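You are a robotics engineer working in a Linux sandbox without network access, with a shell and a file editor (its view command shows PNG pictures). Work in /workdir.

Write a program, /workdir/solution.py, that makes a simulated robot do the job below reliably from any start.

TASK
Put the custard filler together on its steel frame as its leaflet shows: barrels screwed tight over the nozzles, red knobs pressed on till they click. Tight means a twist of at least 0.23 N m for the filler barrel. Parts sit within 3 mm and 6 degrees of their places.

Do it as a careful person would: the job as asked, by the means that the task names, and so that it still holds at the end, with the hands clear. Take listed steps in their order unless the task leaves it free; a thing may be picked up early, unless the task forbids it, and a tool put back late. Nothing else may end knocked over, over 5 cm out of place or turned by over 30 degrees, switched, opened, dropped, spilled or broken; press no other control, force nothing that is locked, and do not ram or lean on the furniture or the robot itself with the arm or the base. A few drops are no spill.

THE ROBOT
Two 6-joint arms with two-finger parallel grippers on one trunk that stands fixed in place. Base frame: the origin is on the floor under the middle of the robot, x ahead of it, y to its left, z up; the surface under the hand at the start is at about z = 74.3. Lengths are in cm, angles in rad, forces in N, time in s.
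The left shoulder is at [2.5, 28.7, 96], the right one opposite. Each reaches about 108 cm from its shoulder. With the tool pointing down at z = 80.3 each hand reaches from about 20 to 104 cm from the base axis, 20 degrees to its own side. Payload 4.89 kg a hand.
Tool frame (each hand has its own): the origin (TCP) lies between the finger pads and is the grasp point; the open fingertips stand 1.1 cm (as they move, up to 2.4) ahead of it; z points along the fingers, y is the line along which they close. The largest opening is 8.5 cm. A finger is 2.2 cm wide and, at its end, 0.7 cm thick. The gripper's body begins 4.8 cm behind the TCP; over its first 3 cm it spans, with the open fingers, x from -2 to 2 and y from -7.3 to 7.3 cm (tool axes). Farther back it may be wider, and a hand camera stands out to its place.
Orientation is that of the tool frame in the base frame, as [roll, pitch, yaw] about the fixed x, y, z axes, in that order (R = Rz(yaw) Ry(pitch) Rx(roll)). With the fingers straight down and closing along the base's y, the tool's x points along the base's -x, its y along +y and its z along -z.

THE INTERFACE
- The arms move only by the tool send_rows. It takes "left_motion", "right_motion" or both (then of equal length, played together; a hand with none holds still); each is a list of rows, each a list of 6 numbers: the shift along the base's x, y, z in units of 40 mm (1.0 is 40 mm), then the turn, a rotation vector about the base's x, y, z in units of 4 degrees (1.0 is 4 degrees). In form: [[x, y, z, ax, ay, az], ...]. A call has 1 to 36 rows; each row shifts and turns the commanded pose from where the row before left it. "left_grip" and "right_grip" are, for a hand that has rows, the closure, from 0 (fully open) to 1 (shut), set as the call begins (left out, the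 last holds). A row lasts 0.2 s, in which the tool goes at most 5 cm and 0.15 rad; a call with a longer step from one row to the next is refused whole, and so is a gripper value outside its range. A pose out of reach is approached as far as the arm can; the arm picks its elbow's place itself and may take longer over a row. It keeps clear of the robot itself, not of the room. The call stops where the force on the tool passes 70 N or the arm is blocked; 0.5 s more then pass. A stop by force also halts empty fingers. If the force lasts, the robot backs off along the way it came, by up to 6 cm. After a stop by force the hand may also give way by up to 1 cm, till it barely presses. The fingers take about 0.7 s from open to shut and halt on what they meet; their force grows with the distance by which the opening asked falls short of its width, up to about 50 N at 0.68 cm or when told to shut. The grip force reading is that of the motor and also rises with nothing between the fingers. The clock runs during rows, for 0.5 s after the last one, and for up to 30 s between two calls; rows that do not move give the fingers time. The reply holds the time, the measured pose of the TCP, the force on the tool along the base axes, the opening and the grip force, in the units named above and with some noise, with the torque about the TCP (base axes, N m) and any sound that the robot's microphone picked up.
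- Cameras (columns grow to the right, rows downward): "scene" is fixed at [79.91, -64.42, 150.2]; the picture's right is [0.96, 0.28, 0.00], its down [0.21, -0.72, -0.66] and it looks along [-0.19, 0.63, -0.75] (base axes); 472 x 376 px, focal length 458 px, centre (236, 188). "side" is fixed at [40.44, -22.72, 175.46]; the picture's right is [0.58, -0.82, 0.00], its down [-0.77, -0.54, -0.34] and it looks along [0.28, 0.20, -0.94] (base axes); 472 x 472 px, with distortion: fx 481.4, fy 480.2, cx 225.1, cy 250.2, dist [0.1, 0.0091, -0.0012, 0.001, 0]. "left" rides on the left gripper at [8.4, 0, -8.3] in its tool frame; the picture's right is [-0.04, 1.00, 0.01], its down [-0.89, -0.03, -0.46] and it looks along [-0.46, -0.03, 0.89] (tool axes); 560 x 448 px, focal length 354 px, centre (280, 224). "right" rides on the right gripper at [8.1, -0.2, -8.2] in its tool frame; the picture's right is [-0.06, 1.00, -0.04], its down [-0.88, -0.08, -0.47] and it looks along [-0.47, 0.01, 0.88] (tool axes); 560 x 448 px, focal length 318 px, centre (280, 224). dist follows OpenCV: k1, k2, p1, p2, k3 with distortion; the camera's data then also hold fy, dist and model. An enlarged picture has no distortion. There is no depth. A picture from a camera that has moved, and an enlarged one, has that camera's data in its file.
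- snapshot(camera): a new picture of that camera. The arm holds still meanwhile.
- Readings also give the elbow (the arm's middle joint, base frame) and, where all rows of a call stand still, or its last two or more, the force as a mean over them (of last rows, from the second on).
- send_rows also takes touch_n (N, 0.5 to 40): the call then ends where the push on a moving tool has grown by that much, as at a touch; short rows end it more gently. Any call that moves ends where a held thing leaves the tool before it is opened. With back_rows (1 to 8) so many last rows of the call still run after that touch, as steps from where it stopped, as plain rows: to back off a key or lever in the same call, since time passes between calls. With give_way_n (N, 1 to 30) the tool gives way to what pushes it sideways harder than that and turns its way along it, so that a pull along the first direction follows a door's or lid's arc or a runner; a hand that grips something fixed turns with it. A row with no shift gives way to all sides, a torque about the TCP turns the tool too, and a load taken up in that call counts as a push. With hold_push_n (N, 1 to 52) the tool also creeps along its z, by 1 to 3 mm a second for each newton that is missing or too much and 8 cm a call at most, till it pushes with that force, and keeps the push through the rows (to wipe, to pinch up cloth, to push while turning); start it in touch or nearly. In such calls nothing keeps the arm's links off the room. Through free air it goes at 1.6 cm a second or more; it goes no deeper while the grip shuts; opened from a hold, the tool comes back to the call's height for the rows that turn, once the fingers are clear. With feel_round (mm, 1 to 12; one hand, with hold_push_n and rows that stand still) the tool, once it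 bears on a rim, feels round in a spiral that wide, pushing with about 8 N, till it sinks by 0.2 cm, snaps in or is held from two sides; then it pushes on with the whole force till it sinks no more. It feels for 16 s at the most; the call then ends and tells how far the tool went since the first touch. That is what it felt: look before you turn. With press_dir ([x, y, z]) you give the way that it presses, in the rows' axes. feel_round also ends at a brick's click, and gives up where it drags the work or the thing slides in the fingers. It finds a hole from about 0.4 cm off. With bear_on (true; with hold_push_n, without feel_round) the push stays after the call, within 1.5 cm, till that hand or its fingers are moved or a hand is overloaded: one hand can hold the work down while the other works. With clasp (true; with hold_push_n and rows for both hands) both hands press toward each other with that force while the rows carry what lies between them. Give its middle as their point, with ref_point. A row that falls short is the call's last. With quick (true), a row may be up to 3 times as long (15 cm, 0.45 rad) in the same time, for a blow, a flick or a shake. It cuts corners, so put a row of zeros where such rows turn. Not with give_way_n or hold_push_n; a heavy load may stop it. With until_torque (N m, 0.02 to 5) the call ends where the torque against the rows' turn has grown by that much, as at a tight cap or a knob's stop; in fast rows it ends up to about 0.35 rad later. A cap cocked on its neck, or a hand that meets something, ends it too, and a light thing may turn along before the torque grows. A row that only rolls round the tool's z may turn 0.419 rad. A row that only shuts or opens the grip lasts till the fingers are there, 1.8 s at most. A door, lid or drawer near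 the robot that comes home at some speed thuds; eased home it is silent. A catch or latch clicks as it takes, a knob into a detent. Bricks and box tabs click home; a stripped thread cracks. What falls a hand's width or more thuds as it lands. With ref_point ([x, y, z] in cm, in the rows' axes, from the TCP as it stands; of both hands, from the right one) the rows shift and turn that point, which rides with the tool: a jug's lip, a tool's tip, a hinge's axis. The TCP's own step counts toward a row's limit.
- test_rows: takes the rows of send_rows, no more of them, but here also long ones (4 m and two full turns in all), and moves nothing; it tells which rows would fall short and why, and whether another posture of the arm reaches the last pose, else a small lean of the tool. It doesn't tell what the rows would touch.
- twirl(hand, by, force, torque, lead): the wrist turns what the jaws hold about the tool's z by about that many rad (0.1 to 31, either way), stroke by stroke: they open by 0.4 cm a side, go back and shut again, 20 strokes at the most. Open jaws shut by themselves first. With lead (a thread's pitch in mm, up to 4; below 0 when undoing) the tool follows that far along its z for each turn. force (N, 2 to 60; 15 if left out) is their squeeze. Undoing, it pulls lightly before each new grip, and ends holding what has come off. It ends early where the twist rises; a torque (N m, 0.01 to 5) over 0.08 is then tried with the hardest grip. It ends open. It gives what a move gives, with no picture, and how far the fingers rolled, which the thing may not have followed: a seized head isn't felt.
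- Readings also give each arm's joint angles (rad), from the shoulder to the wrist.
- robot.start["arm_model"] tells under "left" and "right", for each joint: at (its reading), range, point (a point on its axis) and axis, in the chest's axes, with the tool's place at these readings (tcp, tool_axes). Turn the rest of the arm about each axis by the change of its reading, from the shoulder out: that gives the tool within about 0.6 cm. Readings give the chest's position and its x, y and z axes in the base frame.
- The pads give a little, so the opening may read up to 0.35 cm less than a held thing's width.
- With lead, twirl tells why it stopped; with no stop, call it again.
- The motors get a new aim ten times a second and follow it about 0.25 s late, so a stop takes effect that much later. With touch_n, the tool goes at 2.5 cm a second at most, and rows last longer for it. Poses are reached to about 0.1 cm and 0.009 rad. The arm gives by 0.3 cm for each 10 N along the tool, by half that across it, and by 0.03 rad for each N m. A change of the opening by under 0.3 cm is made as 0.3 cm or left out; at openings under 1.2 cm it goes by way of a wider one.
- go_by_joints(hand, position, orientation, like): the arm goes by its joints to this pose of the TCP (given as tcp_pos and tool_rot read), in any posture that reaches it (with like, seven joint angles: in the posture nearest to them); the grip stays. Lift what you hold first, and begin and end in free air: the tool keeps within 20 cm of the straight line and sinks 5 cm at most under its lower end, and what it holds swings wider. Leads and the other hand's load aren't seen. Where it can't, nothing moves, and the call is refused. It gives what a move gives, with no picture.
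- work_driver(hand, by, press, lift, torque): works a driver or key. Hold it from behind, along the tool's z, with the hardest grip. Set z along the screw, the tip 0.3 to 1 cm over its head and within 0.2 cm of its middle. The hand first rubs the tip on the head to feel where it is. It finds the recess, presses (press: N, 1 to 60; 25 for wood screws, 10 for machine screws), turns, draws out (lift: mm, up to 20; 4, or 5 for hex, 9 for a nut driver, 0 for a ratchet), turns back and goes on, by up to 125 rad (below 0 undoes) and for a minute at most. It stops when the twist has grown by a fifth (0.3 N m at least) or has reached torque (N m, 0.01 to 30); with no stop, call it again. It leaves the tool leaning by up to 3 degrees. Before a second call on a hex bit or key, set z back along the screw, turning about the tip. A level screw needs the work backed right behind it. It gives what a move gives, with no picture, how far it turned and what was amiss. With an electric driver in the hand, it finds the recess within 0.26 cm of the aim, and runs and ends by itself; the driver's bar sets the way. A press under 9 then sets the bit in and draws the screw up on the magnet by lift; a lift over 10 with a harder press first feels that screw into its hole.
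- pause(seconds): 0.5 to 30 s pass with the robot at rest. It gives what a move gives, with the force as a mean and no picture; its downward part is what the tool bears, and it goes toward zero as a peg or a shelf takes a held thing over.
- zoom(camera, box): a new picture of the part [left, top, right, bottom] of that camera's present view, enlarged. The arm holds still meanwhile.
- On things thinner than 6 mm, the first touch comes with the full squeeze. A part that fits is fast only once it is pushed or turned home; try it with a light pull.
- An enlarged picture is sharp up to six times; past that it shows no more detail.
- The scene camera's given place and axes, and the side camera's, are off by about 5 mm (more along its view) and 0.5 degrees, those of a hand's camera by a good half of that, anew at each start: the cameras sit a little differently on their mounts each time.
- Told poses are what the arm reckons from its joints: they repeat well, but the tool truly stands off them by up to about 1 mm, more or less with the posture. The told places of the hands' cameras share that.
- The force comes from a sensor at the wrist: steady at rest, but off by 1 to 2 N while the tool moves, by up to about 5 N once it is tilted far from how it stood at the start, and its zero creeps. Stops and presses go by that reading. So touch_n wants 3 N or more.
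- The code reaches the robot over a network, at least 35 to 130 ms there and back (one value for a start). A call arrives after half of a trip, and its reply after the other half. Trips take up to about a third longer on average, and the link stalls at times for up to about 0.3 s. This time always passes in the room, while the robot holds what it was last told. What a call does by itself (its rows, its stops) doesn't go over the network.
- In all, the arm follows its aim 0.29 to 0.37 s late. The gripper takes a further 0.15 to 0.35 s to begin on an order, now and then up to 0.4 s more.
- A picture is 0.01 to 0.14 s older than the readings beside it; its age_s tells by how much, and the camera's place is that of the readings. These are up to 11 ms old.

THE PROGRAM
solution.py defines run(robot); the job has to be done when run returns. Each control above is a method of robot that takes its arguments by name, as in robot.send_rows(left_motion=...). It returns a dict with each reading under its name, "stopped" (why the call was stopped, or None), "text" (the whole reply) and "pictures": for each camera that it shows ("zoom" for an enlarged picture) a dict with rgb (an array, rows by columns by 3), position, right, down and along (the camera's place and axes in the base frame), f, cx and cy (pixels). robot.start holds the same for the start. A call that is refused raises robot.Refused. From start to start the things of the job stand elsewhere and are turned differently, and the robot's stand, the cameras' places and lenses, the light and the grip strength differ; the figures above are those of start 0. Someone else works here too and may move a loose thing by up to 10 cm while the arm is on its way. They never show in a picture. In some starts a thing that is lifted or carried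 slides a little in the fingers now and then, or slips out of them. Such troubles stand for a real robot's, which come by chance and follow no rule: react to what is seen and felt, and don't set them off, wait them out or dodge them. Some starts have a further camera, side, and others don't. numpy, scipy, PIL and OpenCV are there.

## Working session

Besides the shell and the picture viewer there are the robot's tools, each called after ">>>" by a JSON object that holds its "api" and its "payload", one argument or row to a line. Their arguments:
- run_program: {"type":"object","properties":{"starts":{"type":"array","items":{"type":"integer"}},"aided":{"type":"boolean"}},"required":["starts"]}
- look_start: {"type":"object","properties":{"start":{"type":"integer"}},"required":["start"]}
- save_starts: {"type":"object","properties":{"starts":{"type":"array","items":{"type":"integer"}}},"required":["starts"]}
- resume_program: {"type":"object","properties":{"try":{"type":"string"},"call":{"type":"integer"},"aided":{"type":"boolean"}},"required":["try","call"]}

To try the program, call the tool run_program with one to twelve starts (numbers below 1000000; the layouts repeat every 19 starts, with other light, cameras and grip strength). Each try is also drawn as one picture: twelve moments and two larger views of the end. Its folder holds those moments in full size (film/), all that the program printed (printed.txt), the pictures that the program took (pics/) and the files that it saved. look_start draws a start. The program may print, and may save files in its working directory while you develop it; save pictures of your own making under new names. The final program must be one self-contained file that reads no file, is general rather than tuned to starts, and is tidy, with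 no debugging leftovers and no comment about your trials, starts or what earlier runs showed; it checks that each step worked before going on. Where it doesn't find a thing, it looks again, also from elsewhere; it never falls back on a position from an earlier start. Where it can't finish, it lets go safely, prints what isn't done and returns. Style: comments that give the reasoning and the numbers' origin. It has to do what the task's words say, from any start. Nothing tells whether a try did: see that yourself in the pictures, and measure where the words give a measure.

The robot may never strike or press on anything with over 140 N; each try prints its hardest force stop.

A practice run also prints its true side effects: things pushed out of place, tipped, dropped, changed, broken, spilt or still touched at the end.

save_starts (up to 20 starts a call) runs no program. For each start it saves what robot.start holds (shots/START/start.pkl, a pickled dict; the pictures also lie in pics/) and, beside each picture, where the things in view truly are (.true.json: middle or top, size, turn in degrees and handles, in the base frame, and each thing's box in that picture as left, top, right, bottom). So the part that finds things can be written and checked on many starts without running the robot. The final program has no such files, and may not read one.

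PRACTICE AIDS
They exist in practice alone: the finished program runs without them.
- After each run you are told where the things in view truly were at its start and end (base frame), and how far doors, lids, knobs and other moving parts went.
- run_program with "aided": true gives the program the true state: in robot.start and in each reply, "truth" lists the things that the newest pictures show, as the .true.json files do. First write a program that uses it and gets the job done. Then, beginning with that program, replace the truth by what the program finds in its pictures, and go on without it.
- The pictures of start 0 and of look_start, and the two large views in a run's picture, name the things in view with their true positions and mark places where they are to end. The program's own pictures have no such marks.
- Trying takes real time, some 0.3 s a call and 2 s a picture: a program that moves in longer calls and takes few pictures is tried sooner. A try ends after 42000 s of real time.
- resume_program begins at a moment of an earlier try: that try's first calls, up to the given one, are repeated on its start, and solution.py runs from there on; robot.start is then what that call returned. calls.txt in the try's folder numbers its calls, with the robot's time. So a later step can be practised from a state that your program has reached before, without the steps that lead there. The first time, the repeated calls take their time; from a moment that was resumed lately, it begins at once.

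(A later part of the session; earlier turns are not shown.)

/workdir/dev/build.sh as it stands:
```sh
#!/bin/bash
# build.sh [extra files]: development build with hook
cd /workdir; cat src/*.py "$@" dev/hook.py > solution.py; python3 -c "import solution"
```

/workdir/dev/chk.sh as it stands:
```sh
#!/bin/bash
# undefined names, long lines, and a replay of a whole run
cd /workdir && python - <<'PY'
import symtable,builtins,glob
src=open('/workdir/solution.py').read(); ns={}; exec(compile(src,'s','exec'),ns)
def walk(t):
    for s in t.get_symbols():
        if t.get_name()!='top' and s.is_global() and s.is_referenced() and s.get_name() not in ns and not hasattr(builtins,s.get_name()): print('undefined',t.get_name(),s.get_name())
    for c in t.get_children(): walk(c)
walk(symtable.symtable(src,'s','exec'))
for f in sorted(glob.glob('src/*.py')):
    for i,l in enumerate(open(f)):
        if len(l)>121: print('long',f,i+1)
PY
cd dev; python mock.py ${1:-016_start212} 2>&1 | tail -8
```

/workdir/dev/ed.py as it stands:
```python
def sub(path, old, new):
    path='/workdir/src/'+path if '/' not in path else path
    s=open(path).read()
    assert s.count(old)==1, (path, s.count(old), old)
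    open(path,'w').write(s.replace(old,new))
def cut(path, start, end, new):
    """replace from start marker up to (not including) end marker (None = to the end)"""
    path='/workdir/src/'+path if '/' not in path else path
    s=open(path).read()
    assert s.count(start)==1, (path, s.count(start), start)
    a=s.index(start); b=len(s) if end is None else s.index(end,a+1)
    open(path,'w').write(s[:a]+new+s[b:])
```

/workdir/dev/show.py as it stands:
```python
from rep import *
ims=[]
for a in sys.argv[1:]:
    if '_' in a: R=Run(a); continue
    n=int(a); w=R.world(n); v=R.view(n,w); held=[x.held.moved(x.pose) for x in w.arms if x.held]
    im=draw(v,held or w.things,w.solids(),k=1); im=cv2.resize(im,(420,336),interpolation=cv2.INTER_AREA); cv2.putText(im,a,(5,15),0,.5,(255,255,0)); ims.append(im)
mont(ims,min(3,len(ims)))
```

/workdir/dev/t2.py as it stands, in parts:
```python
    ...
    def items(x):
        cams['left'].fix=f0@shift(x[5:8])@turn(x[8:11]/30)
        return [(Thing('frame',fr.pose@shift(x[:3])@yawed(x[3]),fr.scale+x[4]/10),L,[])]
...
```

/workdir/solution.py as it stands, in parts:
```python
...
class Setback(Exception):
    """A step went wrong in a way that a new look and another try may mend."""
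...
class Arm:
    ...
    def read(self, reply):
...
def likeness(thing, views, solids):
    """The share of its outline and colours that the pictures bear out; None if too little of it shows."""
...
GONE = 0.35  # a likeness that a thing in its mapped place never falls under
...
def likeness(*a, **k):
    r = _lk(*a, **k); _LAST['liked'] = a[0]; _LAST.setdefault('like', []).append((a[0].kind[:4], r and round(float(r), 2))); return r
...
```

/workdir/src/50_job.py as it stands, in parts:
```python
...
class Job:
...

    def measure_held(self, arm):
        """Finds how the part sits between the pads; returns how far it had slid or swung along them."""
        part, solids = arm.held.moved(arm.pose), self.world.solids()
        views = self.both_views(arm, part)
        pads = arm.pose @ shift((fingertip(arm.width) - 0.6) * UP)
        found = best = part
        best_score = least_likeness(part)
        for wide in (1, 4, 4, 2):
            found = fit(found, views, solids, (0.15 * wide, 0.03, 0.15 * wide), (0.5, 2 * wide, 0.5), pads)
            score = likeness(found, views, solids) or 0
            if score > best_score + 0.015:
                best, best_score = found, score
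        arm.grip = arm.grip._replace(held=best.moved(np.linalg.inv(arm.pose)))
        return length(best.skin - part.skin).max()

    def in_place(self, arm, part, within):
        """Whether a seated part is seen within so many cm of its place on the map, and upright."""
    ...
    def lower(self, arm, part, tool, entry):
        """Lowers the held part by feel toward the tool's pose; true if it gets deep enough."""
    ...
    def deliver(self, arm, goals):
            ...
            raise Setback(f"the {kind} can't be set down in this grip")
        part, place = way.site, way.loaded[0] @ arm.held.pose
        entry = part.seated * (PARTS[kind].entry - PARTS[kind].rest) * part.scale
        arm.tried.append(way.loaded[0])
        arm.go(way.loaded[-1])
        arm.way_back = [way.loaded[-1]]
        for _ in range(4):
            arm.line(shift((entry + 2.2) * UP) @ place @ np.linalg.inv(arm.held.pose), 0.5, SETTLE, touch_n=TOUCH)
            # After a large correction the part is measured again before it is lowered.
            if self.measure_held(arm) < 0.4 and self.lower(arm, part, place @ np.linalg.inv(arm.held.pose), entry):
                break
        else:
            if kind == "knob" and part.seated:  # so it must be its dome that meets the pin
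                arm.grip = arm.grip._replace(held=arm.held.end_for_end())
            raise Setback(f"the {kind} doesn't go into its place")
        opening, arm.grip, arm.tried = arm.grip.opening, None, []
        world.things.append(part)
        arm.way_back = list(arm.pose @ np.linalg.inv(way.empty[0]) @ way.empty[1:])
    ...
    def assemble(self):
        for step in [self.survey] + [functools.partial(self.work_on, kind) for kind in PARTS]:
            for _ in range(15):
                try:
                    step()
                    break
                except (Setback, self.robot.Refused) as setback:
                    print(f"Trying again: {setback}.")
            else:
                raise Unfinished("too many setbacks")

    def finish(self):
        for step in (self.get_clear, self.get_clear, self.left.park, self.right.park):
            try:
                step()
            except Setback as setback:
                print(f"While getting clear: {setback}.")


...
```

>>> {"api": "run_program", "payload": {
  "starts": [400,401,402,403,404,405,406,407,408,409,410,411]
}}

```text
start 400: the program ran to its end; ended at 1092 s after 519 calls; force stops 0; side effects: none; picture: runs/023_start400/film.png
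truly, at the start (base frame, cm): push bar middle [66.4, 1.8, 76.5], turned -121.0 degrees; steel nozzle middle [67.8, 35.6, 76.7], turned -41.0 degrees; white piston middle [87.1, 20.8, 79.2], turned -179.0 degrees; steel nozzle middle [67.6, 16.2, 76.7], turned -175.0 degrees; white piston middle [74.6, -11.6, 79.2], turned -60.0 degrees; steel nozzle middle [60.1, 23.8, 76.7], turned -52.0 degrees; white piston middle [51.0, -3.7, 79.2], turned -19.0 degrees; filler barrel middle [56.0, 2.8, 76.5], turned -50.0 degrees; red knob middle [63.8, -11.9, 75.4], turned 4.0 degrees; filler barrel middle [85.7, 7.4, 76.5], turned -2.0 degrees; red knob middle [78.1, -14.9, 75.4], turned -178.0 degrees; filler barrel middle [97.3, 42.4, 76.5], turned -10.0 degrees; red knob middle [88.1, -8.3, 75.4], turned 67.0 degrees; small nylon mould middle [68.0, -22.3, 76.2], turned -102.0 degrees; small nylon mould middle [59.0, -24.8, 76.2], turned -108.0 degrees; small nylon mould middle [73.6, -32.3, 76.2], turned -88.0 degrees
truly, at the end (base frame, cm): push bar middle [76.6, 9.5, 89.9], turned 87.0 degrees; steel nozzle middle [77.1, 16.7, 79.2], turned -135.0 degrees; white piston middle [76.2, 2.4, 86.6], turned 108.0 degrees; steel nozzle middle [76.6, 9.6, 79.2], turned 78.0 degrees; white piston middle [77.1, 16.7, 86.6], turned -114.0 degrees; steel nozzle middle [76.3, 2.3, 79.2], turned -115.0 degrees; white piston middle [76.7, 9.5, 86.6], turned -73.0 degrees; filler barrel middle [76.2, 2.4, 83.5], turned -82.0 degrees; red knob middle [76.7, 9.5, 91.5], turned -50.0 degrees; filler barrel middle [76.7, 9.5, 83.5], turned -27.0 degrees; red knob middle [77.1, 16.7, 91.5], turned 130.0 degrees; filler barrel middle [77.1, 16.7, 83.5], turned -33.0 degrees; red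 knob middle [76.2, 2.4, 91.5], turned -26.0 degrees
Trying again: a nozzle is no longer where it was.
The custard filler is together.

start 401: the program ran to its end; ended at 1076 s after 502 calls; force stops 0; side effects: none; picture: runs/023_start401/film.png
truly, at the start (base frame, cm): push bar middle [50.5, 30.1, 75.6], turned -76.0 degrees; steel nozzle middle [75.2, 52.9, 76.1], turned -70.0 degrees; white piston middle [59.2, 29.4, 78.6], turned -120.0 degrees; steel nozzle middle [40.8, 18.6, 76.1], turned 42.0 degrees; white piston middle [76.0, 31.7, 78.6], turned 64.0 degrees; steel nozzle middle [41.6, 51.9, 76.1], turned -31.0 degrees; white piston middle [72.0, 35.2, 78.6], turned 51.0 degrees; filler barrel middle [58.4, 57.9, 75.9], turned -72.0 degrees; red knob middle [54.4, 13.3, 74.8], turned 86.0 degrees; filler barrel middle [67.2, 66.5, 75.9], turned -85.0 degrees; red knob middle [59.0, 18.2, 74.8], turned 146.0 degrees; filler barrel middle [83.1, 57.5, 75.9], turned 86.0 degrees; red knob middle [71.0, 13.8, 74.8], turned 34.0 degrees; small nylon mould middle [48.8, -3.0, 75.3], turned -109.0 degrees; small nylon mould middle [49.4, -14.0, 75.3], turned -128.0 degrees; bar rest middle [50.5, 30.1, 74.4], turned -76.0 degrees
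truly, at the end (base frame, cm): push bar middle [65.6, 29.3, 89.8], turned -91.0 degrees; steel nozzle middle [65.8, 36.8, 78.7], turned -140.0 degrees; white piston middle [65.8, 36.8, 86.4], turned -171.0 degrees; steel nozzle middle [65.6, 21.9, 78.7], turned -47.0 degrees; white piston middle [65.7, 29.3, 86.4], turned 53.0 degrees; steel nozzle middle [65.7, 29.4, 78.7], turned -113.0 degrees; white piston middle [65.6, 21.9, 86.4], turned 1.0 degrees; filler barrel middle [65.8, 36.8, 83.1], turned 95.0 degrees; red knob middle [65.8, 36.8, 91.4], turned 46.0 degrees; filler barrel middle [65.6, 21.9, 83.1], turned 162.0 degrees; red knob middle [65.7, 29.3, 91.4], turned 107.0 degrees; filler barrel middle [65.7, 29.3, 83.1], turned 56.0 degrees; red knob middle [65.6, 21.9, 91.4], turned 44.0 degrees
The custard filler is together.

start 402: the program ran to its end; ended at 1171 s after 570 calls; force stops 0; side effects: none; picture: runs/023_start402/film.png
truly, at the start (base frame, cm): push bar middle [59.4, 31.8, 76.1], turned -85.0 degrees; steel nozzle middle [45.1, 37.2, 76.4], turned 77.0 degrees; white piston middle [77.3, 31.9, 78.9], turned 159.0 degrees; steel nozzle middle [72.1, 32.0, 76.4], turned 26.0 degrees; white piston middle [78.7, 40.4, 78.9], turned -84.0 degrees; steel nozzle middle [65.2, 62.1, 76.4], turned 66.0 degrees; white piston middle [76.5, 25.3, 78.9], turned -171.0 degrees; filler barrel middle [56.8, 58.4, 76.2], turned 62.0 degrees; red knob middle [65.3, 16.1, 75.1], turned -7.0 degrees; filler barrel middle [40.6, 26.0, 76.2], turned -106.0 degrees; red knob middle [73.7, 9.7, 75.1], turned 92.0 degrees; filler barrel middle [40.3, 50.4, 76.2], turned -127.0 degrees; red knob middle [52.6, 7.3, 75.1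], turned -117.0 degrees; small nylon mould middle [63.5, 2.2, 75.7], turned -67.0 degrees; nozzle rack middle [61.0, 48.4, 76.0], turned -93.0 degrees; small nylon mould middle [60.5, -16.0, 75.7], turned -133.0 degrees
truly, at the end (base frame, cm): push bar middle [65.7, 31.9, 89.9], turned 103.0 degrees; steel nozzle middle [67.2, 24.7, 79.0], turned 21.0 degrees; white piston middle [64.0, 39.0, 86.5], turned 102.0 degrees; steel nozzle middle [63.9, 39.0, 79.0], turned -22.0 degrees; white piston middle [67.3, 24.8, 86.5], turned -142.0 degrees; steel nozzle middle [65.6, 32.0, 79.0], turned 36.0 degrees; white piston middle [65.6, 31.9, 86.5], turned 143.0 degrees; filler barrel middle [64.0, 39.0, 83.3], turned -26.0 degrees; red knob middle [65.6, 31.9, 91.5], turned 16.0 degrees; filler barrel middle [67.2, 24.8, 83.3], turned 17.0 degrees; red knob middle [67.3, 24.8, 91.5], turned 65.0 degrees; filler barrel middle [65.6, 31.9, 83.3], turned 50.0 degrees; red knob middle [64.0, 39.0, 91.5], turned -155.0 degrees
Trying again: the fingers met something beside the bar.
The custard filler is together.

start 403: the program ran to its end; ended at 1061 s after 484 calls; force stops 0; side effects: none; picture: runs/023_start403/film.png
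truly, at the start (base frame, cm): push bar middle [57.7, 35.8, 75.1], turned 87.0 degrees; steel nozzle middle [55.6, 62.3, 75.4], turned 147.0 degrees; white piston middle [48.4, 29.7, 77.8], turned 21.0 degrees; steel nozzle middle [59.6, 73.5, 75.4], turned -21.0 degrees; white piston middle [73.2, 14.1, 77.8], turned 6.0 degrees; steel nozzle middle [74.8, 36.5, 75.4], turned -129.0 degrees; white piston middle [53.9, 4.8, 77.8], turned -118.0 degrees; filler barrel middle [44.7, 50.9, 75.2], turned -80.0 degrees; red knob middle [41.5, 25.3, 74.1], turned -161.0 degrees; filler barrel middle [38.7, 63.6, 75.2], turned -84.0 degrees; red knob middle [50.4, 20.1, 74.1], turned 27.0 degrees; filler barrel middle [47.8, 36.6, 75.2], turned 26.0 degrees; red knob middle [59.7, 20.1, 74.1], turned -160.0 degrees; small nylon mould middle [60.2, 0.7, 74.9], turned -126.0 degrees; small nylon mould middle [62.5, -9.3, 74.9], turned -90.0 degrees; small nylon mould middle [72.3, 3.1, 74.9], turned -37.0 degrees
truly, at the end (base frame, cm): push bar middle [69.2, 34.9, 88.5], turned -83.0 degrees; steel nozzle middle [68.2, 42.0, 77.9], turned -17.0 degrees; white piston middle [68.2, 42.0, 85.2], turned -103.0 degrees; steel nozzle middle [70.1, 27.9, 77.9], turned 163.0 degrees; white piston middle [69.1, 35.0, 85.2], turned -117.0 degrees; steel nozzle middle [69.1, 34.9, 77.9], turned 98.0 degrees; white piston middle [70.0, 27.9, 85.2], turned 140.0 degrees; filler barrel middle [69.1, 35.0, 82.1], turned 84.0 degrees; red knob middle [69.1, 35.0, 90.1], turned 76.0 degrees; filler barrel middle [68.2, 42.0, 82.1], turned 112.0 degrees; red knob middle [70.0, 27.9, 90.1], turned -96.0 degrees; filler barrel middle [70.0, 27.9, 82.1], turned -174.0 degrees; red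 knob middle [68.3, 42.0, 90.1], turned 87.0 degrees
Trying again: a barrel is no longer where it was.
The custard filler is together.

start 404: the program ran to its end; ended at 1293 s after 611 calls; force stops 0; side effects: none; picture: runs/023_start404/film.png
truly, at the start (base frame, cm): push bar middle [50.1, 10.8, 76.4], turned -92.0 degrees; steel nozzle middle [50.3, 48.7, 76.8], turned -172.0 degrees; white piston middle [66.7, -1.4, 79.3], turned 82.0 degrees; steel nozzle middle [59.9, 23.0, 76.9], turned -8.0 degrees; white piston middle [60.2, 13.8, 79.3], turned 23.0 degrees; steel nozzle middle [60.6, 34.3, 76.8], turned 146.0 degrees; white piston middle [71.8, 4.0, 79.3], turned 99.0 degrees; filler barrel middle [65.7, 53.4, 76.6], turned -164.0 degrees; red knob middle [58.8, -0.7, 75.5], turned -87.0 degrees; filler barrel middle [74.1, 23.6, 76.6], turned -6.0 degrees; red knob middle [79.3, -3.1, 75.5], turned -170.0 degrees; filler barrel middle [38.3, 38.5, 76.6], turned -156.0 degrees; red knob middle [68.9, 13.5, 75.5], turned 162.0 degrees; small nylon mould middle [63.3, -13.9, 76.1], turned -32.0 degrees; nozzle rack middle [62.8, 38.8, 76.1], turned -62.0 degrees; small nylon mould middle [61.4, -23.3, 76.1], turned -115.0 degrees
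truly, at the end (base frame, cm): push bar middle [64.5, 17.0, 90.3], turned 89.0 degrees; steel nozzle middle [64.6, 24.3, 79.4], turned 160.0 degrees; white piston middle [64.4, 17.0, 86.9], turned -9.0 degrees; steel nozzle middle [64.3, 9.7, 79.4], turned -78.0 degrees; white piston middle [64.5, 24.3, 86.9], turned -8.0 degrees; steel nozzle middle [64.5, 17.0, 79.4], turned -35.0 degrees; white piston middle [64.3, 9.7, 86.9], turned -1.0 degrees; filler barrel middle [64.4, 17.0, 83.7], turned 134.0 degrees; red knob middle [64.5, 24.3, 91.9], turned -76.0 degrees; filler barrel middle [64.3, 9.7, 83.7], turned -100.0 degrees; red knob middle [64.4, 17.0, 91.9], turned 98.0 degrees; filler barrel middle [64.5, 24.3, 83.7], turned -146.0 degrees; red knob middle [64.3, 9.7, 91.9], turned -88.0 degrees
Trying again: the knob didn't stay in its place.
Trying again: the knob doesn't lie quite as it seemed to.
The custard filler is together.

start 405: the program ran to its end; ended at 1062 s after 493 calls; force stops 0; side effects: none; picture: runs/023_start405/film.png
truly, at the start (base frame, cm): push bar middle [62.3, -5.1, 75.0], turned 73.0 degrees; steel nozzle middle [84.2, 31.5, 75.4], turned 10.0 degrees; white piston middle [56.5, 6.6, 77.9], turned 176.0 degrees; steel nozzle middle [85.5, 5.1, 75.4], turned 91.0 degrees; white piston middle [76.7, -11.4, 77.9], turned -137.0 degrees; steel nozzle middle [76.6, -4.1, 75.4], turned 64.0 degrees; white piston middle [62.5, -25.8, 77.9], turned 87.0 degrees; filler barrel middle [54.9, 15.1, 75.2], turned -116.0 degrees; red knob middle [65.2, -21.4, 74.1], turned 84.0 degrees; filler barrel middle [51.9, 25.8, 75.2], turned 24.0 degrees; red knob middle [51.8, -17.4, 74.1], turned 170.0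 degrees; filler barrel middle [94.5, 25.2, 75.2], turned -119.0 degrees; red knob middle [84.6, -0.9, 74.1], turned 71.0 degrees; small nylon mould middle [63.5, -35.7, 74.8], turned -72.0 degrees; nozzle rack middle [72.3, 20.0, 74.6], turned -126.0 degrees; small nylon mould middle [59.8, -43.9, 74.8], turned -147.0 degrees
truly, at the end (base frame, cm): push bar middle [71.9, -3.7, 88.9], turned -103.0 degrees; steel nozzle middle [71.9, -3.7, 77.9], turned -164.0 degrees; white piston middle [70.3, -10.9, 85.5], turned 23.0 degrees; steel nozzle middle [70.2, -10.8, 77.9], turned -23.0 degrees; white piston middle [73.6, 3.4, 85.5], turned 89.0 degrees; steel nozzle middle [73.6, 3.4, 77.9], turned -38.0 degrees; white piston middle [72.0, -3.8, 85.5], turned -36.0 degrees; filler barrel middle [70.3, -10.9, 82.3], turned -99.0 degrees; red knob middle [70.3, -10.9, 90.6], turned -49.0 degrees; filler barrel middle [71.9, -3.8, 82.3], turned -74.0 degrees; red knob middle [73.6, 3.4, 90.6], turned 47.0 degrees; filler barrel middle [73.6, 3.4, 82.3], turned -109.0 degrees; red knob middle [72.0, -3.8, 90.6], turned -72.0 degrees
The custard filler is together.

start 406: the program ran to its end; ended at 1174 s after 523 calls; force stops 0; side effects: none; picture: runs/023_start406/film.png
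truly, at the start (base frame, cm): push bar middle [69.4, 16.3, 76.4], turned -88.0 degrees; steel nozzle middle [58.5, 3.6, 76.7], turned -177.0 degrees; white piston middle [79.4, 9.6, 79.2], turned -14.0 degrees; steel nozzle middle [62.1, 7.5, 76.7], turned 83.0 degrees; white piston middle [58.2, 11.5, 79.2], turned 110.0 degrees; steel nozzle middle [89.2, 26.7, 76.7], turned -64.0 degrees; white piston middle [55.1, 0.5, 79.2], turned 98.0 degrees; filler barrel middle [74.9, 42.9, 76.5], turned -91.0 degrees; red knob middle [79.6, -0.9, 75.3], turned -77.0 degrees; filler barrel middle [51.2, 24.0, 76.5], turned -42.0 degrees; red knob middle [85.9, 12.4, 75.3], turned 159.0 degrees; filler barrel middle [92.2, 48.8, 76.5], turned -157.0 degrees; red knob middle [59.2, -5.1, 75.3], turned 102.0 degrees; small nylon mould middle [60.2, -13.1, 75.9], turned -96.0 degrees; small nylon mould middle [54.2, -29.8, 75.9], turned -118.0 degrees; small nylon mould middle [70.4, -12.9, 75.9], turned -136.0 degrees
truly, at the end (base frame, cm): push bar middle [75.2, 15.3, 90.5], turned -98.0 degrees; steel nozzle middle [74.1, 7.9, 79.3], turned 128.0 degrees; white piston middle [75.2, 15.3, 87.0], turned -152.0 degrees; steel nozzle middle [75.2, 15.3, 79.3], turned -62.0 degrees; white piston middle [74.2, 7.9, 87.0], turned -27.0 degrees; steel nozzle middle [76.2, 22.8, 79.3], turned 148.0 degrees; white piston middle [76.2, 22.8, 87.0], turned -19.0 degrees; filler barrel middle [74.2, 7.9, 83.8], turned 92.0 degrees; red knob middle [76.2, 22.8, 92.1], turned 155.0 degrees; filler barrel middle [75.2, 15.3, 83.8], turned 102.0 degrees; red knob middle [75.2, 15.3, 92.1], turned 61.0 degrees; filler barrel middle [76.2, 22.8, 83.8], turned 61.0 degrees; red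 knob middle [74.2, 7.9, 92.1], turned -26.0 degrees
Trying again: a rest is no longer where it was.
Trying again: a nozzle is no longer where it was.
The custard filler is together.

start 407: the program ran to its end; ended at 1201 s after 588 calls; force stops 0; side effects: none; picture: runs/023_start407/film.png
truly, at the start (base frame, cm): push bar middle [74.1, 5.3, 75.3], turned 91.0 degrees; steel nozzle middle [93.2, 24.8, 75.7], turned -100.0 degrees; white piston middle [91.2, -1.6, 78.2], turned -130.0 degrees; steel nozzle middle [63.2, 39.0, 75.7], turned -65.0 degrees; white piston middle [93.8, 5.5, 78.2], turned 153.0 degrees; steel nozzle middle [77.1, 32.4, 75.7], turned 45.0 degrees; white piston middle [89.3, -10.7, 78.2], turned -44.0 degrees; filler barrel middle [104.9, 37.0, 75.5], turned -1.0 degrees; red knob middle [69.8, -9.9, 74.4], turned 162.0 degrees; filler barrel middle [65.3, 9.6, 75.5], turned 83.0 degrees; red knob middle [68.8, -18.0, 74.4], turned -6.0 degrees; filler barrel middle [56.3, 28.6, 75.5], turned 176.0 degrees; red knob middle [78.8, -13.2, 74.4], turned 161.0 degrees; nozzle rack middle [76.8, 23.6, 74.9], turned -78.0 degrees; small nylon mould middle [66.2, -25.4, 75.1], turned -131.0 degrees; small nylon mould middle [64.8, -33.9, 75.1], turned -69.0 degrees
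truly, at the end (base frame, cm): push bar middle [82.1, 7.3, 89.3], turned 86.0 degrees; steel nozzle middle [82.0, 7.3, 78.3], turned 175.0 degrees; white piston middle [82.0, 7.3, 85.9], turned 172.0 degrees; steel nozzle middle [81.5, -0.1, 78.3], turned 150.0 degrees; white piston middle [81.5, -0.1, 85.9], turned 132.0 degrees; steel nozzle middle [82.5, 14.7, 78.3], turned -39.0 degrees; white piston middle [82.6, 14.7, 85.9], turned -119.0 degrees; filler barrel middle [82.6, 14.6, 82.7], turned 83.0 degrees; red knob middle [82.5, 14.6, 91.0], turned 98.0 degrees; filler barrel middle [81.5, -0.1, 82.7], turned 146.0 degrees; red knob middle [82.0, 7.3, 91.0], turned -41.0 degrees; filler barrel middle [82.0, 7.3, 82.7], turned 100.0 degrees; red knob middle [81.5, -0.1, 91.0], turned 108.0 degrees
Trying again: a barrel is no longer where it was.
Trying again: the piston slipped out.
The custard filler is together.

start 408: the program ran to its end; ended at 1199 s after 537 calls; force stops 0; side effects: none; picture: runs/023_start408/film.png
truly, at the start (base frame, cm): push bar middle [51.0, 23.0, 75.9], turned -71.0 degrees; steel nozzle middle [42.7, 42.6, 76.3], turned 169.0 degrees; white piston middle [60.7, 26.9, 78.8], turned 1.0 degrees; steel nozzle middle [54.9, 51.4, 76.3], turned 150.0 degrees; white piston middle [83.5, 9.0, 78.8], turned -81.0 degrees; steel nozzle middle [82.4, 62.9, 76.3], turned -101.0 degrees; white piston middle [75.6, 37.1, 78.8], turned -72.0 degrees; filler barrel middle [40.8, 61.5, 76.1], turned -90.0 degrees; red knob middle [56.7, 29.2, 75.0], turned -171.0 degrees; filler barrel middle [79.4, 22.3, 76.1], turned 139.0 degrees; red knob middle [75.0, 10.3, 75.0], turned -139.0 degrees; filler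 barrel middle [52.9, 61.3, 76.1], turned 92.0 degrees; red knob middle [42.4, 26.0, 75.0], turned -124.0 degrees; nozzle rack middle [56.5, 45.6, 75.5], turned -66.0 degrees; bar rest middle [49.8, 24.7, 74.6], turned -102.0 degrees; small nylon mould middle [63.0, -3.3, 75.6], turned -125.0 degrees
truly, at the end (base frame, cm): push bar middle [67.2, 30.6, 89.6], turned 104.0 degrees; steel nozzle middle [69.0, 23.5, 78.8], turned -111.0 degrees; white piston middle [65.6, 37.6, 86.3], turned -66.0 degrees; steel nozzle middle [65.6, 37.6, 78.8], turned 55.0 degrees; white piston middle [67.3, 30.5, 86.3], turned -138.0 degrees; steel nozzle middle [67.3, 30.6, 78.8], turned 162.0 degrees; white piston middle [68.9, 23.5, 86.3], turned -139.0 degrees; filler barrel middle [67.3, 30.5, 83.1], turned -150.0 degrees; red knob middle [67.3, 30.5, 91.2], turned 133.0 degrees; filler barrel middle [68.9, 23.5, 83.1], turned -100.0 degrees; red knob middle [65.6, 37.6, 91.2], turned 168.0 degrees; filler barrel middle [65.6, 37.6, 83.1], turned -120.0 degrees; red knob middle [68.9, 23.5, 91.2], turned 40.0 degrees
Trying again: a nozzle is no longer where it was.
The custard filler is together.

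start 409: the program ran to its end; ended at 1128 s after 536 calls; force stops 0; side effects: none; picture: runs/023_start409/film.png
truly, at the start (base frame, cm): push bar middle [54.5, 20.3, 76.9], turned -102.0 degrees; steel nozzle middle [71.0, 21.9, 77.1], turned 157.0 degrees; white piston middle [72.2, -4.4, 79.5], turned -11.0 degrees; steel nozzle middle [80.5, 45.6, 77.1], turned -62.0 degrees; white piston middle [41.9, 18.0, 79.5], turned -31.0 degrees; steel nozzle middle [80.6, 19.7, 77.1], turned 61.0 degrees; white piston middle [71.1, 11.3, 79.5], turned 68.0 degrees; filler barrel middle [57.7, 54.1, 76.9], turned 122.0 degrees; red knob middle [75.9, 10.5, 75.9], turned 151.0 degrees; filler barrel middle [63.3, 46.1, 76.9], turned -40.0 degrees; red knob middle [56.0, -0.7, 75.9], turned 145.0 degrees; filler barrel middle [40.5, 26.7, 76.9], turned 96.0 degrees; red knob middle [52.2, 4.7, 75.9], turned -168.0 degrees; nozzle rack middle [59.5, 36.3, 76.4], turned -119.0 degrees; small nylon mould middle [53.8, -15.3, 76.7], turned -112.0 degrees; small nylon mould middle [65.7, -16.0, 76.7], turned -80.0 degrees
truly, at the end (base frame, cm): push bar middle [64.7, 16.6, 89.9], turned 93.0 degrees; steel nozzle middle [65.0, 9.7, 79.6], turned -64.0 degrees; white piston middle [65.0, 9.7, 86.7], turned 142.0 degrees; steel nozzle middle [64.7, 16.6, 79.6], turned -158.0 degrees; white piston middle [64.3, 23.5, 86.7], turned -97.0 degrees; steel nozzle middle [64.3, 23.5, 79.6], turned -66.0 degrees; white piston middle [64.7, 16.6, 86.7], turned -69.0 degrees; filler barrel middle [64.3, 23.5, 83.7], turned 128.0 degrees; red knob middle [64.7, 16.6, 91.5], turned 14.0 degrees; filler barrel middle [65.0, 9.7, 83.7], turned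 63.0 degrees; red knob middle [64.3, 23.5, 91.5], turned 37.0 degrees; filler barrel middle [64.7, 16.6, 83.7], turned 159.0 degrees; red knob middle [65.0, 9.7, 91.5], turned 56.0 degrees
Trying again: a nozzle is no longer where it was.
The custard filler is together.

start 410: the program ran to its end; ended at 996 s after 479 calls; force stops 0; side effects: none; picture: runs/023_start410/film.png
truly, at the start (base frame, cm): push bar middle [55.4, 28.5, 76.8], turned -60.0 degrees; steel nozzle middle [77.8, 35.3, 77.2], turned -50.0 degrees; white piston middle [66.7, 12.9, 79.6], turned -136.0 degrees; steel nozzle middle [74.6, 26.9, 77.2], turned 97.0 degrees; white piston middle [78.7, 18.5, 79.6], turned -1.0 degrees; steel nozzle middle [61.4, 55.7, 77.2], turned 120.0 degrees; white piston middle [73.0, 35.8, 79.6], turned 175.0 degrees; filler barrel middle [67.4, 66.3, 77.0], turned -29.0 degrees; red knob middle [43.8, 27.7, 75.9], turned 41.0 degrees; filler barrel middle [75.4, 48.7, 77.0], turned -13.0 degrees; red knob middle [87.4, 9.0, 75.9], turned 159.0 degrees; filler barrel middle [44.4, 38.8, 77.0], turned 103.0 degrees; red knob middle [79.3, 39.4, 75.9], turned 34.0 degrees; nozzle rack middle [58.1, 49.4, 76.8], turned 97.0 degrees; bar rest middle [56.5, 29.2, 75.6], turned -71.0 degrees; small nylon mould middle [70.5, 0.4, 76.5], turned -51.0 degrees
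truly, at the end (base frame, cm): push bar middle [68.0, 30.2, 90.3], turned -77.0 degrees; steel nozzle middle [66.4, 37.2, 79.7], turned -166.0 degrees; white piston middle [68.0, 30.2, 87.0], turned 116.0 degrees; steel nozzle middle [69.6, 23.2, 79.7], turned -9.0 degrees; white piston middle [69.6, 23.3, 87.0], turned -108.0 degrees; steel nozzle middle [68.0, 30.2, 79.7], turned -18.0 degrees; white piston middle [66.4, 37.1, 87.0], turned 58.0 degrees; filler barrel middle [69.6, 23.3, 83.9], turned -96.0 degrees; red knob middle [66.4, 37.1, 91.9], turned -56.0 degrees; filler barrel middle [66.4, 37.1, 83.9], turned -86.0 degrees; red knob middle [68.0, 30.2, 91.9], turned 62.0 degrees; filler barrel middle [68.0, 30.2, 83.9], turned 179.0 degrees; red knob middle [69.6, 23.3, 91.9], turned -83.0 degrees
The custard filler is together.

start 411: the program ran to its end; ended at 939 s after 503 calls; force stops 0; side effects: none; picture: runs/023_start411/film.png
truly, at the start (base frame, cm): push bar middle [61.5, 6.1, 76.4], turned -79.0 degrees; steel nozzle middle [65.0, 22.5, 76.8], turned 89.0 degrees; white piston middle [68.9, 17.2, 79.2], turned -91.0 degrees; steel nozzle middle [50.5, 12.9, 76.8], turned 12.0 degrees; white piston middle [80.5, 10.2, 79.2], turned 87.0 degrees; steel nozzle middle [55.9, 16.4, 76.8], turned 28.0 degrees; white piston middle [50.0, -13.9, 79.2], turned -124.0 degrees; filler barrel middle [50.9, 41.1, 76.6], turned -12.0 degrees; red knob middle [55.1, -4.5, 75.5], turned -4.0 degrees; filler barrel middle [83.1, 19.2, 76.6], turned -145.0 degrees; red knob middle [50.4, 6.3, 75.5], turned 58.0 degrees; filler barrel middle [75.7, 36.7, 76.6], turned 25.0 degrees; red knob middle [64.8, -8.4, 75.5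], turned 157.0 degrees; small nylon mould middle [57.2, -20.5, 76.2], turned -78.0 degrees; small nylon mould middle [70.3, -17.3, 76.2], turned -101.0 degrees; nozzle rack middle [72.6, 28.1, 76.0], turned -105.0 degrees
truly, at the end (base frame, cm): push bar middle [73.3, 12.2, 90.0], turned -93.0 degrees; steel nozzle middle [72.9, 5.1, 79.3], turned 39.0 degrees; white piston middle [73.6, 19.4, 86.7], turned -143.0 degrees; steel nozzle middle [73.7, 19.4, 79.3], turned -33.0 degrees; white piston middle [73.0, 5.1, 86.7], turned 24.0 degrees; steel nozzle middle [73.3, 12.2, 79.3], turned -4.0 degrees; white piston middle [73.3, 12.2, 86.7], turned -146.0 degrees; filler barrel middle [73.0, 5.1, 83.6], turned 96.0 degrees; red knob middle [73.3, 12.2, 91.6], turned -37.0 degrees; filler barrel middle [73.6, 19.4, 83.6], turned 131.0 degrees; red knob middle [73.7, 19.4, 91.5], turned 26.0 degrees; filler barrel middle [73.3, 12.2, 83.6], turned 97.0 degrees; red knob middle [73.0, 5.1, 91.5], turned 134.0 degrees
The custard filler is together.
```

```bash
cd /workdir; for d in runs/023_*; do echo $d torque $(grep -c "torque asked" $d/notes.txt) snap $(grep -c "snap" $d/notes.txt) other-sounds: $(grep -o "heard: [a-z ,]*" $d/notes.txt | grep -v "heard: snap$" | sort | uniq -c) lowerFalse $(grep -c "lower False" $d/notes.txt) felt $(grep -c FELT $d/notes.txt) rolled $(grep -o "rolled: [0-9.]*" $d/notes.txt | cut -d' ' -f2 | tr '\n' ' '); done; grep -B6 -A10 "met something" runs/023_start402/notes.txt | cut -c1-200; echo; grep -B9 -A22 "didn't stay" runs/023_start404/notes.txt | cut -c1-230
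```

```text
runs/023_start400 torque 3 snap 3 other-sounds: lowerFalse 0 felt 0 rolled 15.376 15.638 15.708
runs/023_start401 torque 3 snap 3 other-sounds: lowerFalse 0 felt 0 rolled 17.279 1.833 17.628 1.414 17.802 1.414
runs/023_start402 torque 3 snap 3 other-sounds: lowerFalse 0 felt 0 rolled 14.923 14.312 0.559 14.661
runs/023_start403 torque 3 snap 3 other-sounds: lowerFalse 0 felt 0 rolled 16.057 1.78 15.882 1.85 16.057 1.379
runs/023_start404 torque 3 snap 3 other-sounds: lowerFalse 0 felt 0 rolled 17.628 0.244 17.279 0.489 16.406 1.518
runs/023_start405 torque 3 snap 3 other-sounds: lowerFalse 0 felt 0 rolled 15.778 15.76 16.057 0.489
runs/023_start406 torque 3 snap 3 other-sounds: lowerFalse 0 felt 0 rolled 15.882 2.234 15.882 2.234 15.882 2.234
runs/023_start407 torque 3 snap 3 other-sounds: 1 heard: thud lowerFalse 0 felt 0 rolled 12.968 12.793 13.142
runs/023_start408 torque 3 snap 3 other-sounds: lowerFalse 0 felt 0 rolled 16.458 17.279 0.0 17.279 0.0
runs/023_start409 torque 3 snap 3 other-sounds: lowerFalse 0 felt 0 rolled 12.933 12.863 12.776
runs/023_start410 torque 3 snap 3 other-sounds: lowerFalse 0 felt 0 rolled 15.935 16.755 0.0 15.76
runs/023_start411 torque 3 snap 3 other-sounds: lowerFalse 0 felt 0 rolled 13.963 13.561 13.561
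76 108s SURVEY [65.61 31.9  74.09] 13.0 1.040 missing {'rest': 1}
76 108s FETCH bar [59.33 31.74 76.1 ] left  cost 3.2 grip 2.2 pick 0.9 tilt 9 out [-0.41  0.44  0.6 ]
80 144s   watch [-0.   -0.03 -0.01]  bar1.0 pist0.79 pist0.81 pist0.94 nozz0.88 knob0.77 knob0.74 bar1.0
82 147s   watch [ 0.02 -0.04 -0.  ]  bar1.0 pist0.81 bar1.0
83 150s SETBACK the fingers met something beside the bar
85 154s FETCH bar [59.35 31.66 76.09] left  cost 3.2 grip 2.2 pick 0.9 tilt 9 out [-0.41  0.44  0.6 ]
89 174s   watch [-0.02  0.11  0.01]  rack0.83 bar0.94 barr0.82 nozz0.74 nozz0.73 nozz0.73 nozz0.7 bar0.99
91 177s   watch [0.02 0.03 0.02]  rack0.77 rack0.74 bar0.97 nozz0.74 nozz0.82 bar0.98
96 186s   width 2.73 / 2.73
101 196s   held [-0.05 -0.01  0.03] [ 0.  -0.2  0.1] before  after  bar0.96 bar0.96 bar0.96 bar0.96
104 202s   lower True [ 0.02 -0.01  0.01] tilt 9 BENCH F 0 
108 208s   watch [ 0.03 -0.03 -0.02]  bar1.0 moul0.7 moul0.72 knob0.79 knob0.92 knob1.0 bar1.0
108 208s FETCH nozzle [72.1  31.99 76.42] left  cost 0.2 grip 0.0 pick 0.1 tilt 0 out [0.  0.  0.6]
112 216s   watch [ 0.03  0.01 -0.  ]  pist0.91 pist0.93 pist0.79 pist0.81 nozz0.86 nozz0.78
114 218s   watch [-0.01 -0.02  0.  ]  pist0.89 pist0.68 pist0.72 nozz0.96 nozz0.96

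396 935s   lower True [-0.07  0.01 -0.11] tilt 0 seat F 0.4 
401 939s   in_place True seen [-0.03 -0.03 -0.15] 0.0  knob0.96
401 939s FETCH knob [58.88 -0.73 75.52] right  cost 0.5 grip 0.0 pick 0.3 tilt 0 out [0.  0.  0.6]
405 947s   watch [ 0.07 -0.   -0.  ]  rest0.17 rest0.5 moul0.85 knob0.95 knob0.95
407 950s   watch [-0.01 -0.01 -0.01]  knob0.99 knob0.99 knob0.64
412 958s   width 2.16 / 2.30
417 964s   held [-0.  0.  0.] [-0. -0.  0.] before  after  knob0.01 knob0.02 knob0.02 knob0.02
420 970s   lower True [0.01 0.03 0.02] tilt 0 seat F 0.7 
425 974s   in_place False seen [-0.17  0.16  0.14] 0.2  knob0.02
425 974s SETBACK the knob didn't stay in its place
425 974s LOOK_FOR knob {'knob': 1}
512 1101s   found [('knob', array([63.56, 14.3 , 92.03]), '')] missing {'rest': 1} knob0.06 knob0.07 knob0.06 knob0.07 knob0.01 knob0.01 knob0.02 knob0.05 knob0.02 knob0.05 knob0.01 knob0.01
512 1101s FETCH knob [63.56 14.3  92.03] left MAKESHIFT cost 3.4 grip 3.1 pick 0.2 tilt 3 out [0.  0.  0.6]
517 1136s   watch [ 0.05  0.15 -0.13]  rack0.94 knob1.0 knob0.66 knob0.79 knob0.78 knob0.79 knob0.78
520 1138s   watch [0.25 0.04 0.01]  knob0.73 knob0.71 knob0.71 knob0.71 knob0.71 knob0.88 knob0.81
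520 1138s SETBACK the knob doesn't lie quite as it seemed to
521 1139s FETCH knob [63.86 14.49 91.91] left MAKESHIFT cost 3.4 grip 3.1 pick 0.2 tilt 3 out [-0.6   0.01  0.6 ]
526 1163s   watch [ 0.01 -0.04  0.03]  rack0.92 moul0.48 moul0.97 knob0.95 knob0.7 knob0.73 knob0.76 knob0.73 knob0.76
529 1165s   watch [ 0.02 -0.05  0.03]  knob0.88 knob0.85 knob0.81 knob0.84 knob0.63 knob0.66
534 1172s   width 2.09 / 2.05
539 1181s   held [0.04 0.03 0.11] [ 0.  -0.1 -0. ] before  after  knob0.81 knob0.84 knob0.81 knob0.81
542 1187s   lower True [ 0.   -0.04 -0.07] tilt 0 BENCH F 0.3 
546 1191s   watch [ 0.01 -0.19 -0.  ]  rack0.89 knob0.34 knob0.8 knob0.79
546 1191s FETCH knob [68.99 13.48 75.54] left  cost 2.1 grip 0.6 pick 1.2 tilt 18 out [ 0.6  -0.01  0.6 ]
550 1201s   watch [-0.06  0.04 -0.  ]  moul0.44 moul0.85 knob0.99 knob0.97
552 1203s   watch [-0.02 -0.03 -0.01]  knob1.0 knob1.0 knob0.54
557 1212s   width 2.32 / 2.30
562 1218s   held [-0.14  0.02  0.04] [-0.  -0.1 -0. ] before  after  knob0.98 knob0.98 knob0.98 knob0.98
565 1225s    send_rows ['heard: snap', "stopped in row 10 (left hand): the force on the tool changed by as much as was asked; the commanded pose now lies on the row's line, as far along as t"]
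565 1225s   lower True [ 0.04 -0.03 -0.12] tilt 18 seat F 0 
570 1228s   in_place True seen [ 0.01 -0.03 -0.11] 0.2  knob1.0
570 1228s FETCH knob [49.47 17.09 75.66] right  cost 3.5 grip 0.6 pick 0.9 tilt 36 out [0.  0.  0.6]
```

```bash
cd /workdir/dev && sed -n 405,425p ../runs/023_start404/trace.txt | cut -c1-260; sed -n 80,85p ../runs/023_start402/trace.txt | cut -c1-300; python show.py 023_start404 407 416 417 424 425 519
```

```text
405 checked/watch/view zoom {'camera': 'right', 'box': [66, 18, 533, 391]}       ['1.20 times; it has an f, cx and cy of its own']
406 fetch/reach/line send_rows {'right_motion': 9} 949.5 [58.91, -0.73, 81.27] 3.89 0.0 [0.4, -0.2, 1.0] [0.02, 0.06, 0.01] []
407 checked/watch/view zoom {'camera': 'right', 'box': [207, 176, 401, 332]}       ['2.87 times; it has an f, cx and cy of its own']
408 fetch/reach/line send_rows {'touch_n': 6, 'right_motion': 12} 952.7 [58.94, -0.73, 77.27] 3.89 0.0 [0.6, -0.6, 1.0] [0.09, 0.08, 0.02] []
409 move/fetch/set_opening send_rows {'right_grip': 1.0, 'right_motion': 1} 954.2 [58.93, -0.72, 77.28] 2.32 52.1 [0.4, -0.6, 0.6] [0.09, 0.05, 0.01] []
410 fetch/back_out/line send_rows {'right_motion': 1} 955.0 [58.92, -0.73, 77.86] 2.32 51.4 [0.5, -0.9, -1.2] [0.14, 0.06, -0.01] []
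411 fetch/back_out/line send_rows {'right_motion': 1} 955.9 [58.92, -0.73, 77.86] 2.32 52.2 [0.3, -1.0, -1.2] [0.15, 0.04, 0.0] []
412 fetch/back_out/line send_rows {'right_motion': 8} 958.2 [58.82, -0.71, 89.51] 2.16 42.4 [0.0, -1.4, -0.5] [0.19, -0.02, 0.0] []
413 go/route_to/can_follow test_rows {'right_motion': 16}       ['every row is in reach']
414 move/deliver/go send_rows {'right_motion': 16} 962.2 [64.26, 9.8, 96.99] 2.16 41.9 [-0.3, -1.3, -0.2] [0.2, -0.07, -0.02] []
415 move/deliver/line send_rows {'touch_n': 6, 'right_motion': 4} 963.7 [64.27, 9.8, 96.69] 2.16 42.7 [0.1, -1.4, 0.2] [0.22, 0.01, 0.0] []
416 measure_held/both_views/view zoom {'camera': 'right', 'box': [179, 202, 436, 408]}       ['2.17 times; it has an f, cx and cy of its own']
417 measure_held/both_views/view zoom {'camera': 'scene', 'box': [172, 148, 250, 211]}       ['5.97 times; it has an f, cx and cy of its own']
418 deliver/lower/line send_rows {'touch_n': 6, 'right_motion': 7} 966.0 [64.31, 9.73, 95.02] 2.16 42.8 [0.8, -0.8, 0.2] [0.12, 0.11, 0.01] []
419 deliver/lower/line send_rows {'touch_n': 6, 'right_motion': 4} 967.5 [64.3, 9.8, 95.09] 2.16 42.5 [0.4, -1.1, 0.2] [0.15, 0.05, 0.0] []
420 lower/sink/line send_rows {'touch_n': 6, 'right_motion': 10} 970.0 [64.31, 9.81, 93.8] 2.16 42.4 [-0.1, -0.5, 0.7] [0.08, 0.05, 0.01] ["stopped in row 10 (right hand): the force on the tool changed by as much as was asked; the commanded pose now lies on th
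421 move/deliver/set_opening send_rows {'right_grip': 0.54, 'right_motion': 1} 971.3 [64.31, 9.81, 93.8] 3.96 0.1 [0.3, -0.6, -0.3] [0.08, 0.04, 0.0] []
422 deliver/back_out/line send_rows {'right_motion': 3} 972.6 [64.27, 9.8, 97.8] 3.96 0.1 [0.2, -0.9, -0.2] [0.13, 0.01, -0.01] []
423 deliver/back_out/line send_rows {'right_motion': 4} 974.0 [64.31, 9.79, 98.34] 3.96 0.0 [-0.2, -0.8, -1.2] [0.12, -0.04, 0.01] []
424 in_place/both_views/view zoom {'camera': 'right', 'box': [209, 173, 397, 324]}       ['2.97 times; it has an f, cx and cy of its own']
425 in_place/both_views/view zoom {'camera': 'scene', 'box': [172, 161, 251, 223]}       ['5.97 times; it has an f, cx and cy of its own']
80 checked/watch/view zoom {'camera': 'left', 'box': [0, 0, 560, 448]}       ['1.00 times; it has an f, cx and cy of its own']
81 fetch/reach/line send_rows {'left_motion': 8} 146.9 [59.54, 28.74, 82.16] 3.48 0.1 [0.2, 0.4, 0.5] [-0.08, 0.04, 0.01] []
82 checked/watch/view zoom {'camera': 'left', 'box': [0, 0, 560, 448]}       ['1.00 times; it has an f, cx and cy of its own']
83 fetch/reach/line send_rows {'touch_n': 6, 'left_motion': 12} 149.9 [59.56, 29.27, 78.49] 3.48 0.0 [-0.1, 0.0, 0.2] [-0.04, 0.04, 0.0] ["stopped in row 11 (left hand): the force on the tool changed by as much as was asked; the commanded pose now lies on the row's line, as far along as t"]
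84 get_clear/back_out/line send_rows {'left_motion': 3} 151.2 [59.56, 28.67, 82.12] 3.48 0.1 [0.3, 0.2, -0.1] [-0.02, 0.05, -0.04] []
85 get_clear/back_out/line send_rows {'left_motion': 8} 153.6 [59.62, 28.73, 88.76] 3.48 0.1 [0.1, 0.7, -0.2] [-0.08, 0.01, -0.02] []
```

View /workdir/pics/m1.png

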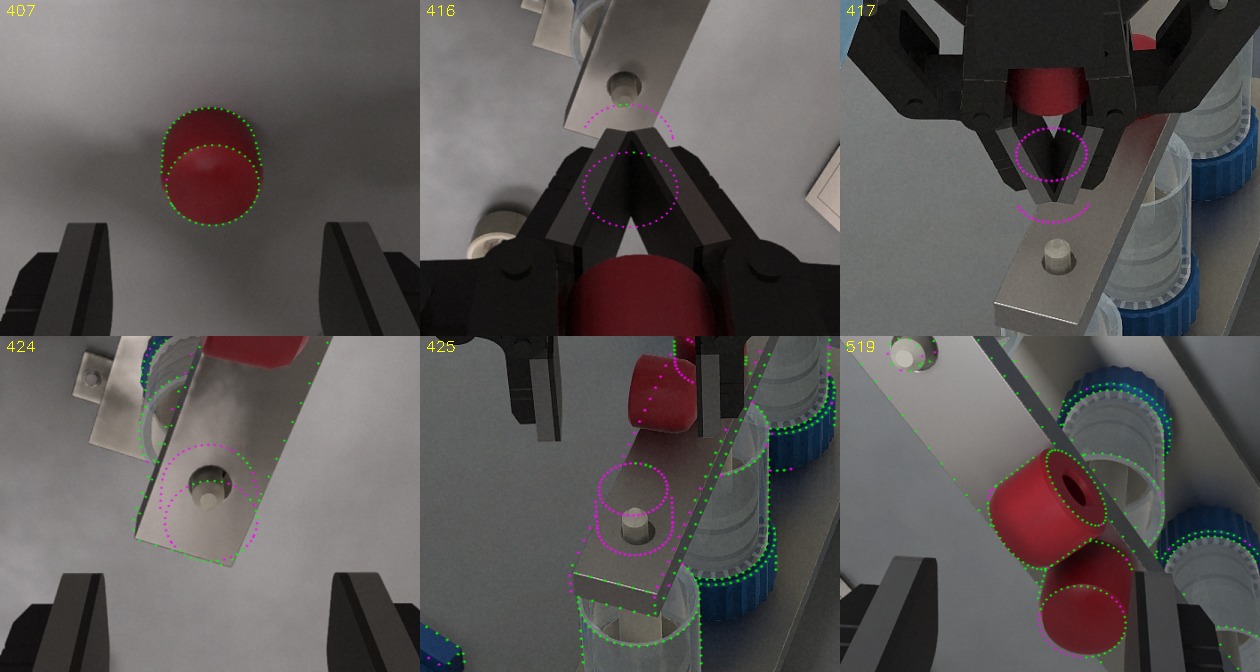

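```bash
cd /workdir && python - <<'EOF'
import glob,re,collections,numpy as np
S=collections.defaultdict(list)
for f in sorted(glob.glob('runs/0[12]*/notes.txt')):
    if int(f[5:8])<16 or f[5:8]=='021': continue
    for l in open(f):
        if '  held ' in l:
            v=re.findall(r'(nozz|barr|pist|bar|knob)(\d\.\d+)',l)
            if v: S[v[0][0]].append((max(float(x[1]) for x in v),f[5:17],l.split()[0]))
            else: S['none'].append((0,f[5:17],l.split()[0]))
for k,v in S.items(): print(k,len(v),sorted(v)[:7])
EOF
```

```text
nozz 136 [(0.83, '016_start200', '92'), (0.83, '019_start306', '318'), (0.83, '019_start309', '157'), (0.83, '019_start310', '214'), (0.84, '019_start302', '295'), (0.84, '019_start307', '288'), (0.84, '019_start311', '252')]
barr 160 [(0.61, '016_start204', '265'), (0.7, '018_start16/', '138'), (0.72, '016_start205', '284'), (0.73, '016_start205', '309'), (0.73, '018_start16/', '184'), (0.75, '018_start16/', '115'), (0.75, '018_start204', '237')]
pist 127 [(0.43, '019_start301', '522'), (0.53, '016_start204', '394'), (0.6, '018_start10/', '124'), (0.64, '018_start10/', '170'), (0.67, '018_start10/', '173'), (0.7, '018_start10/', '242'), (0.71, '019_start301', '498')]
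bar 43 [(0.6, '016_start204', '418'), (0.76, '018_start15/', '92'), (0.78, '016_start212', '92'), (0.82, '019_start307', '93'), (0.82, '019_start307', '96'), (0.85, '016_start207', '376'), (0.89, '023_start407', '463')]
knob 209 [(0.02, '023_start404', '417'), (0.41, '019_start308', '809'), (0.46, '016_start214', '1227'), (0.5, '016_start214', '828'), (0.53, '016_start214', '963'), (0.54, '016_start214', '1491'), (0.54, '016_start214', '831')]
```

```bash
cd /workdir/dev && cat > /tmp/e62.py <<'EOF'
from ed import *
sub('50_job.py', '''    def measure_held(self, arm):
''', '''    def measure_held(self, arm, must_show):
''')
sub('50_job.py', '''                best, best_score = found, score
        arm.grip =''', '''                best, best_score = found, score
        # The opening alone doesn't tell: the part may be wedged between the fingers' links.
        if must_show and (likeness(best, views, solids) or 0) < GONE:
            raise Setback(f"the {part.kind} doesn't show between the pads")
        arm.grip =''')
sub('50_job.py', '''            # After a large correction the part is measured again before it is lowered.
            if self.measure_held(arm) < 0.4 and self.lower(''', '''            slid = self.measure_held(arm, must_show=part.seated)
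            # After a large correction the part is measured again before it is lowered.
            if slid < 0.4 and self.lower(''')
sub('50_job.py', '''            except Setback as setback:
                print(f"While getting''', '''            except (Setback, self.robot.Refused) as setback:
                print(f"While getting''')
EOF
PYTHONPATH=. python /tmp/e62.py && ./build.sh && ./chk.sh && cd .. && cat src/*.py > solution.py && dev/chk.sh && (python -m pyflakes solution.py 2>&1 | head); grep -n -i -E "\b(trial|start [0-9]|run [0-9]|debug|open\(|pickle|truth|earlier run)" solution.py; wc -l solution.py; python - <<'EOF'
import re,collections
s=open('/workdir/solution.py').read()
names=re.findall(r'def (\w+)',s)+re.findall(r'\b([A-Z][A-Z_]{2,})\b',s)
c=collections.Counter(re.findall(r'\w+',s)); print('used once:',sorted({n for n in names if c[n]==1}))
EOF
```

```text
    self.deliver(arm, free_places(self.world, arm.held.moved(arm.pose), self.world.solids()))
    ~~~~~~~~~~~~^^^^^^^^^^^^^^^^^^^^^^^^^^^^^^^^^^^^^^^^^^^^^^^^^^^^^^^^^^^^^^^^^^^^^^^^^^^^^
  File "/workdir/solution.py", line 1730, in deliver
    slid = self.measure_held(arm, must_show=part.seated)
  File "/workdir/solution.py", line 1954, in <lambda>
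    old = getattr(cls, name); setattr(cls, name, lambda *a, **k: f(old, *a, **k))
                                                                 ~^^^^^^^^^^^^^^
TypeError: _f() got an unexpected keyword argument 'must_show'
The custard filler is together.
python3.13: No module named pyflakes
849:        trials = draw.normal(size=(3000, len(free))) * draw.uniform(0, 1.3, (3000, 1))
861:                columns = np.clip(trials @ slopes + field.shape[1] / 2, 0, field.shape[1] - 1)
870:            values[free] = trials[np.argmax(votes * (1 - 0.03 * length(trials)))]
1925 solution.py
used once: ['BORDER_REPLICATE', 'INTER_LINEAR', 'INTER_NEAREST']
```

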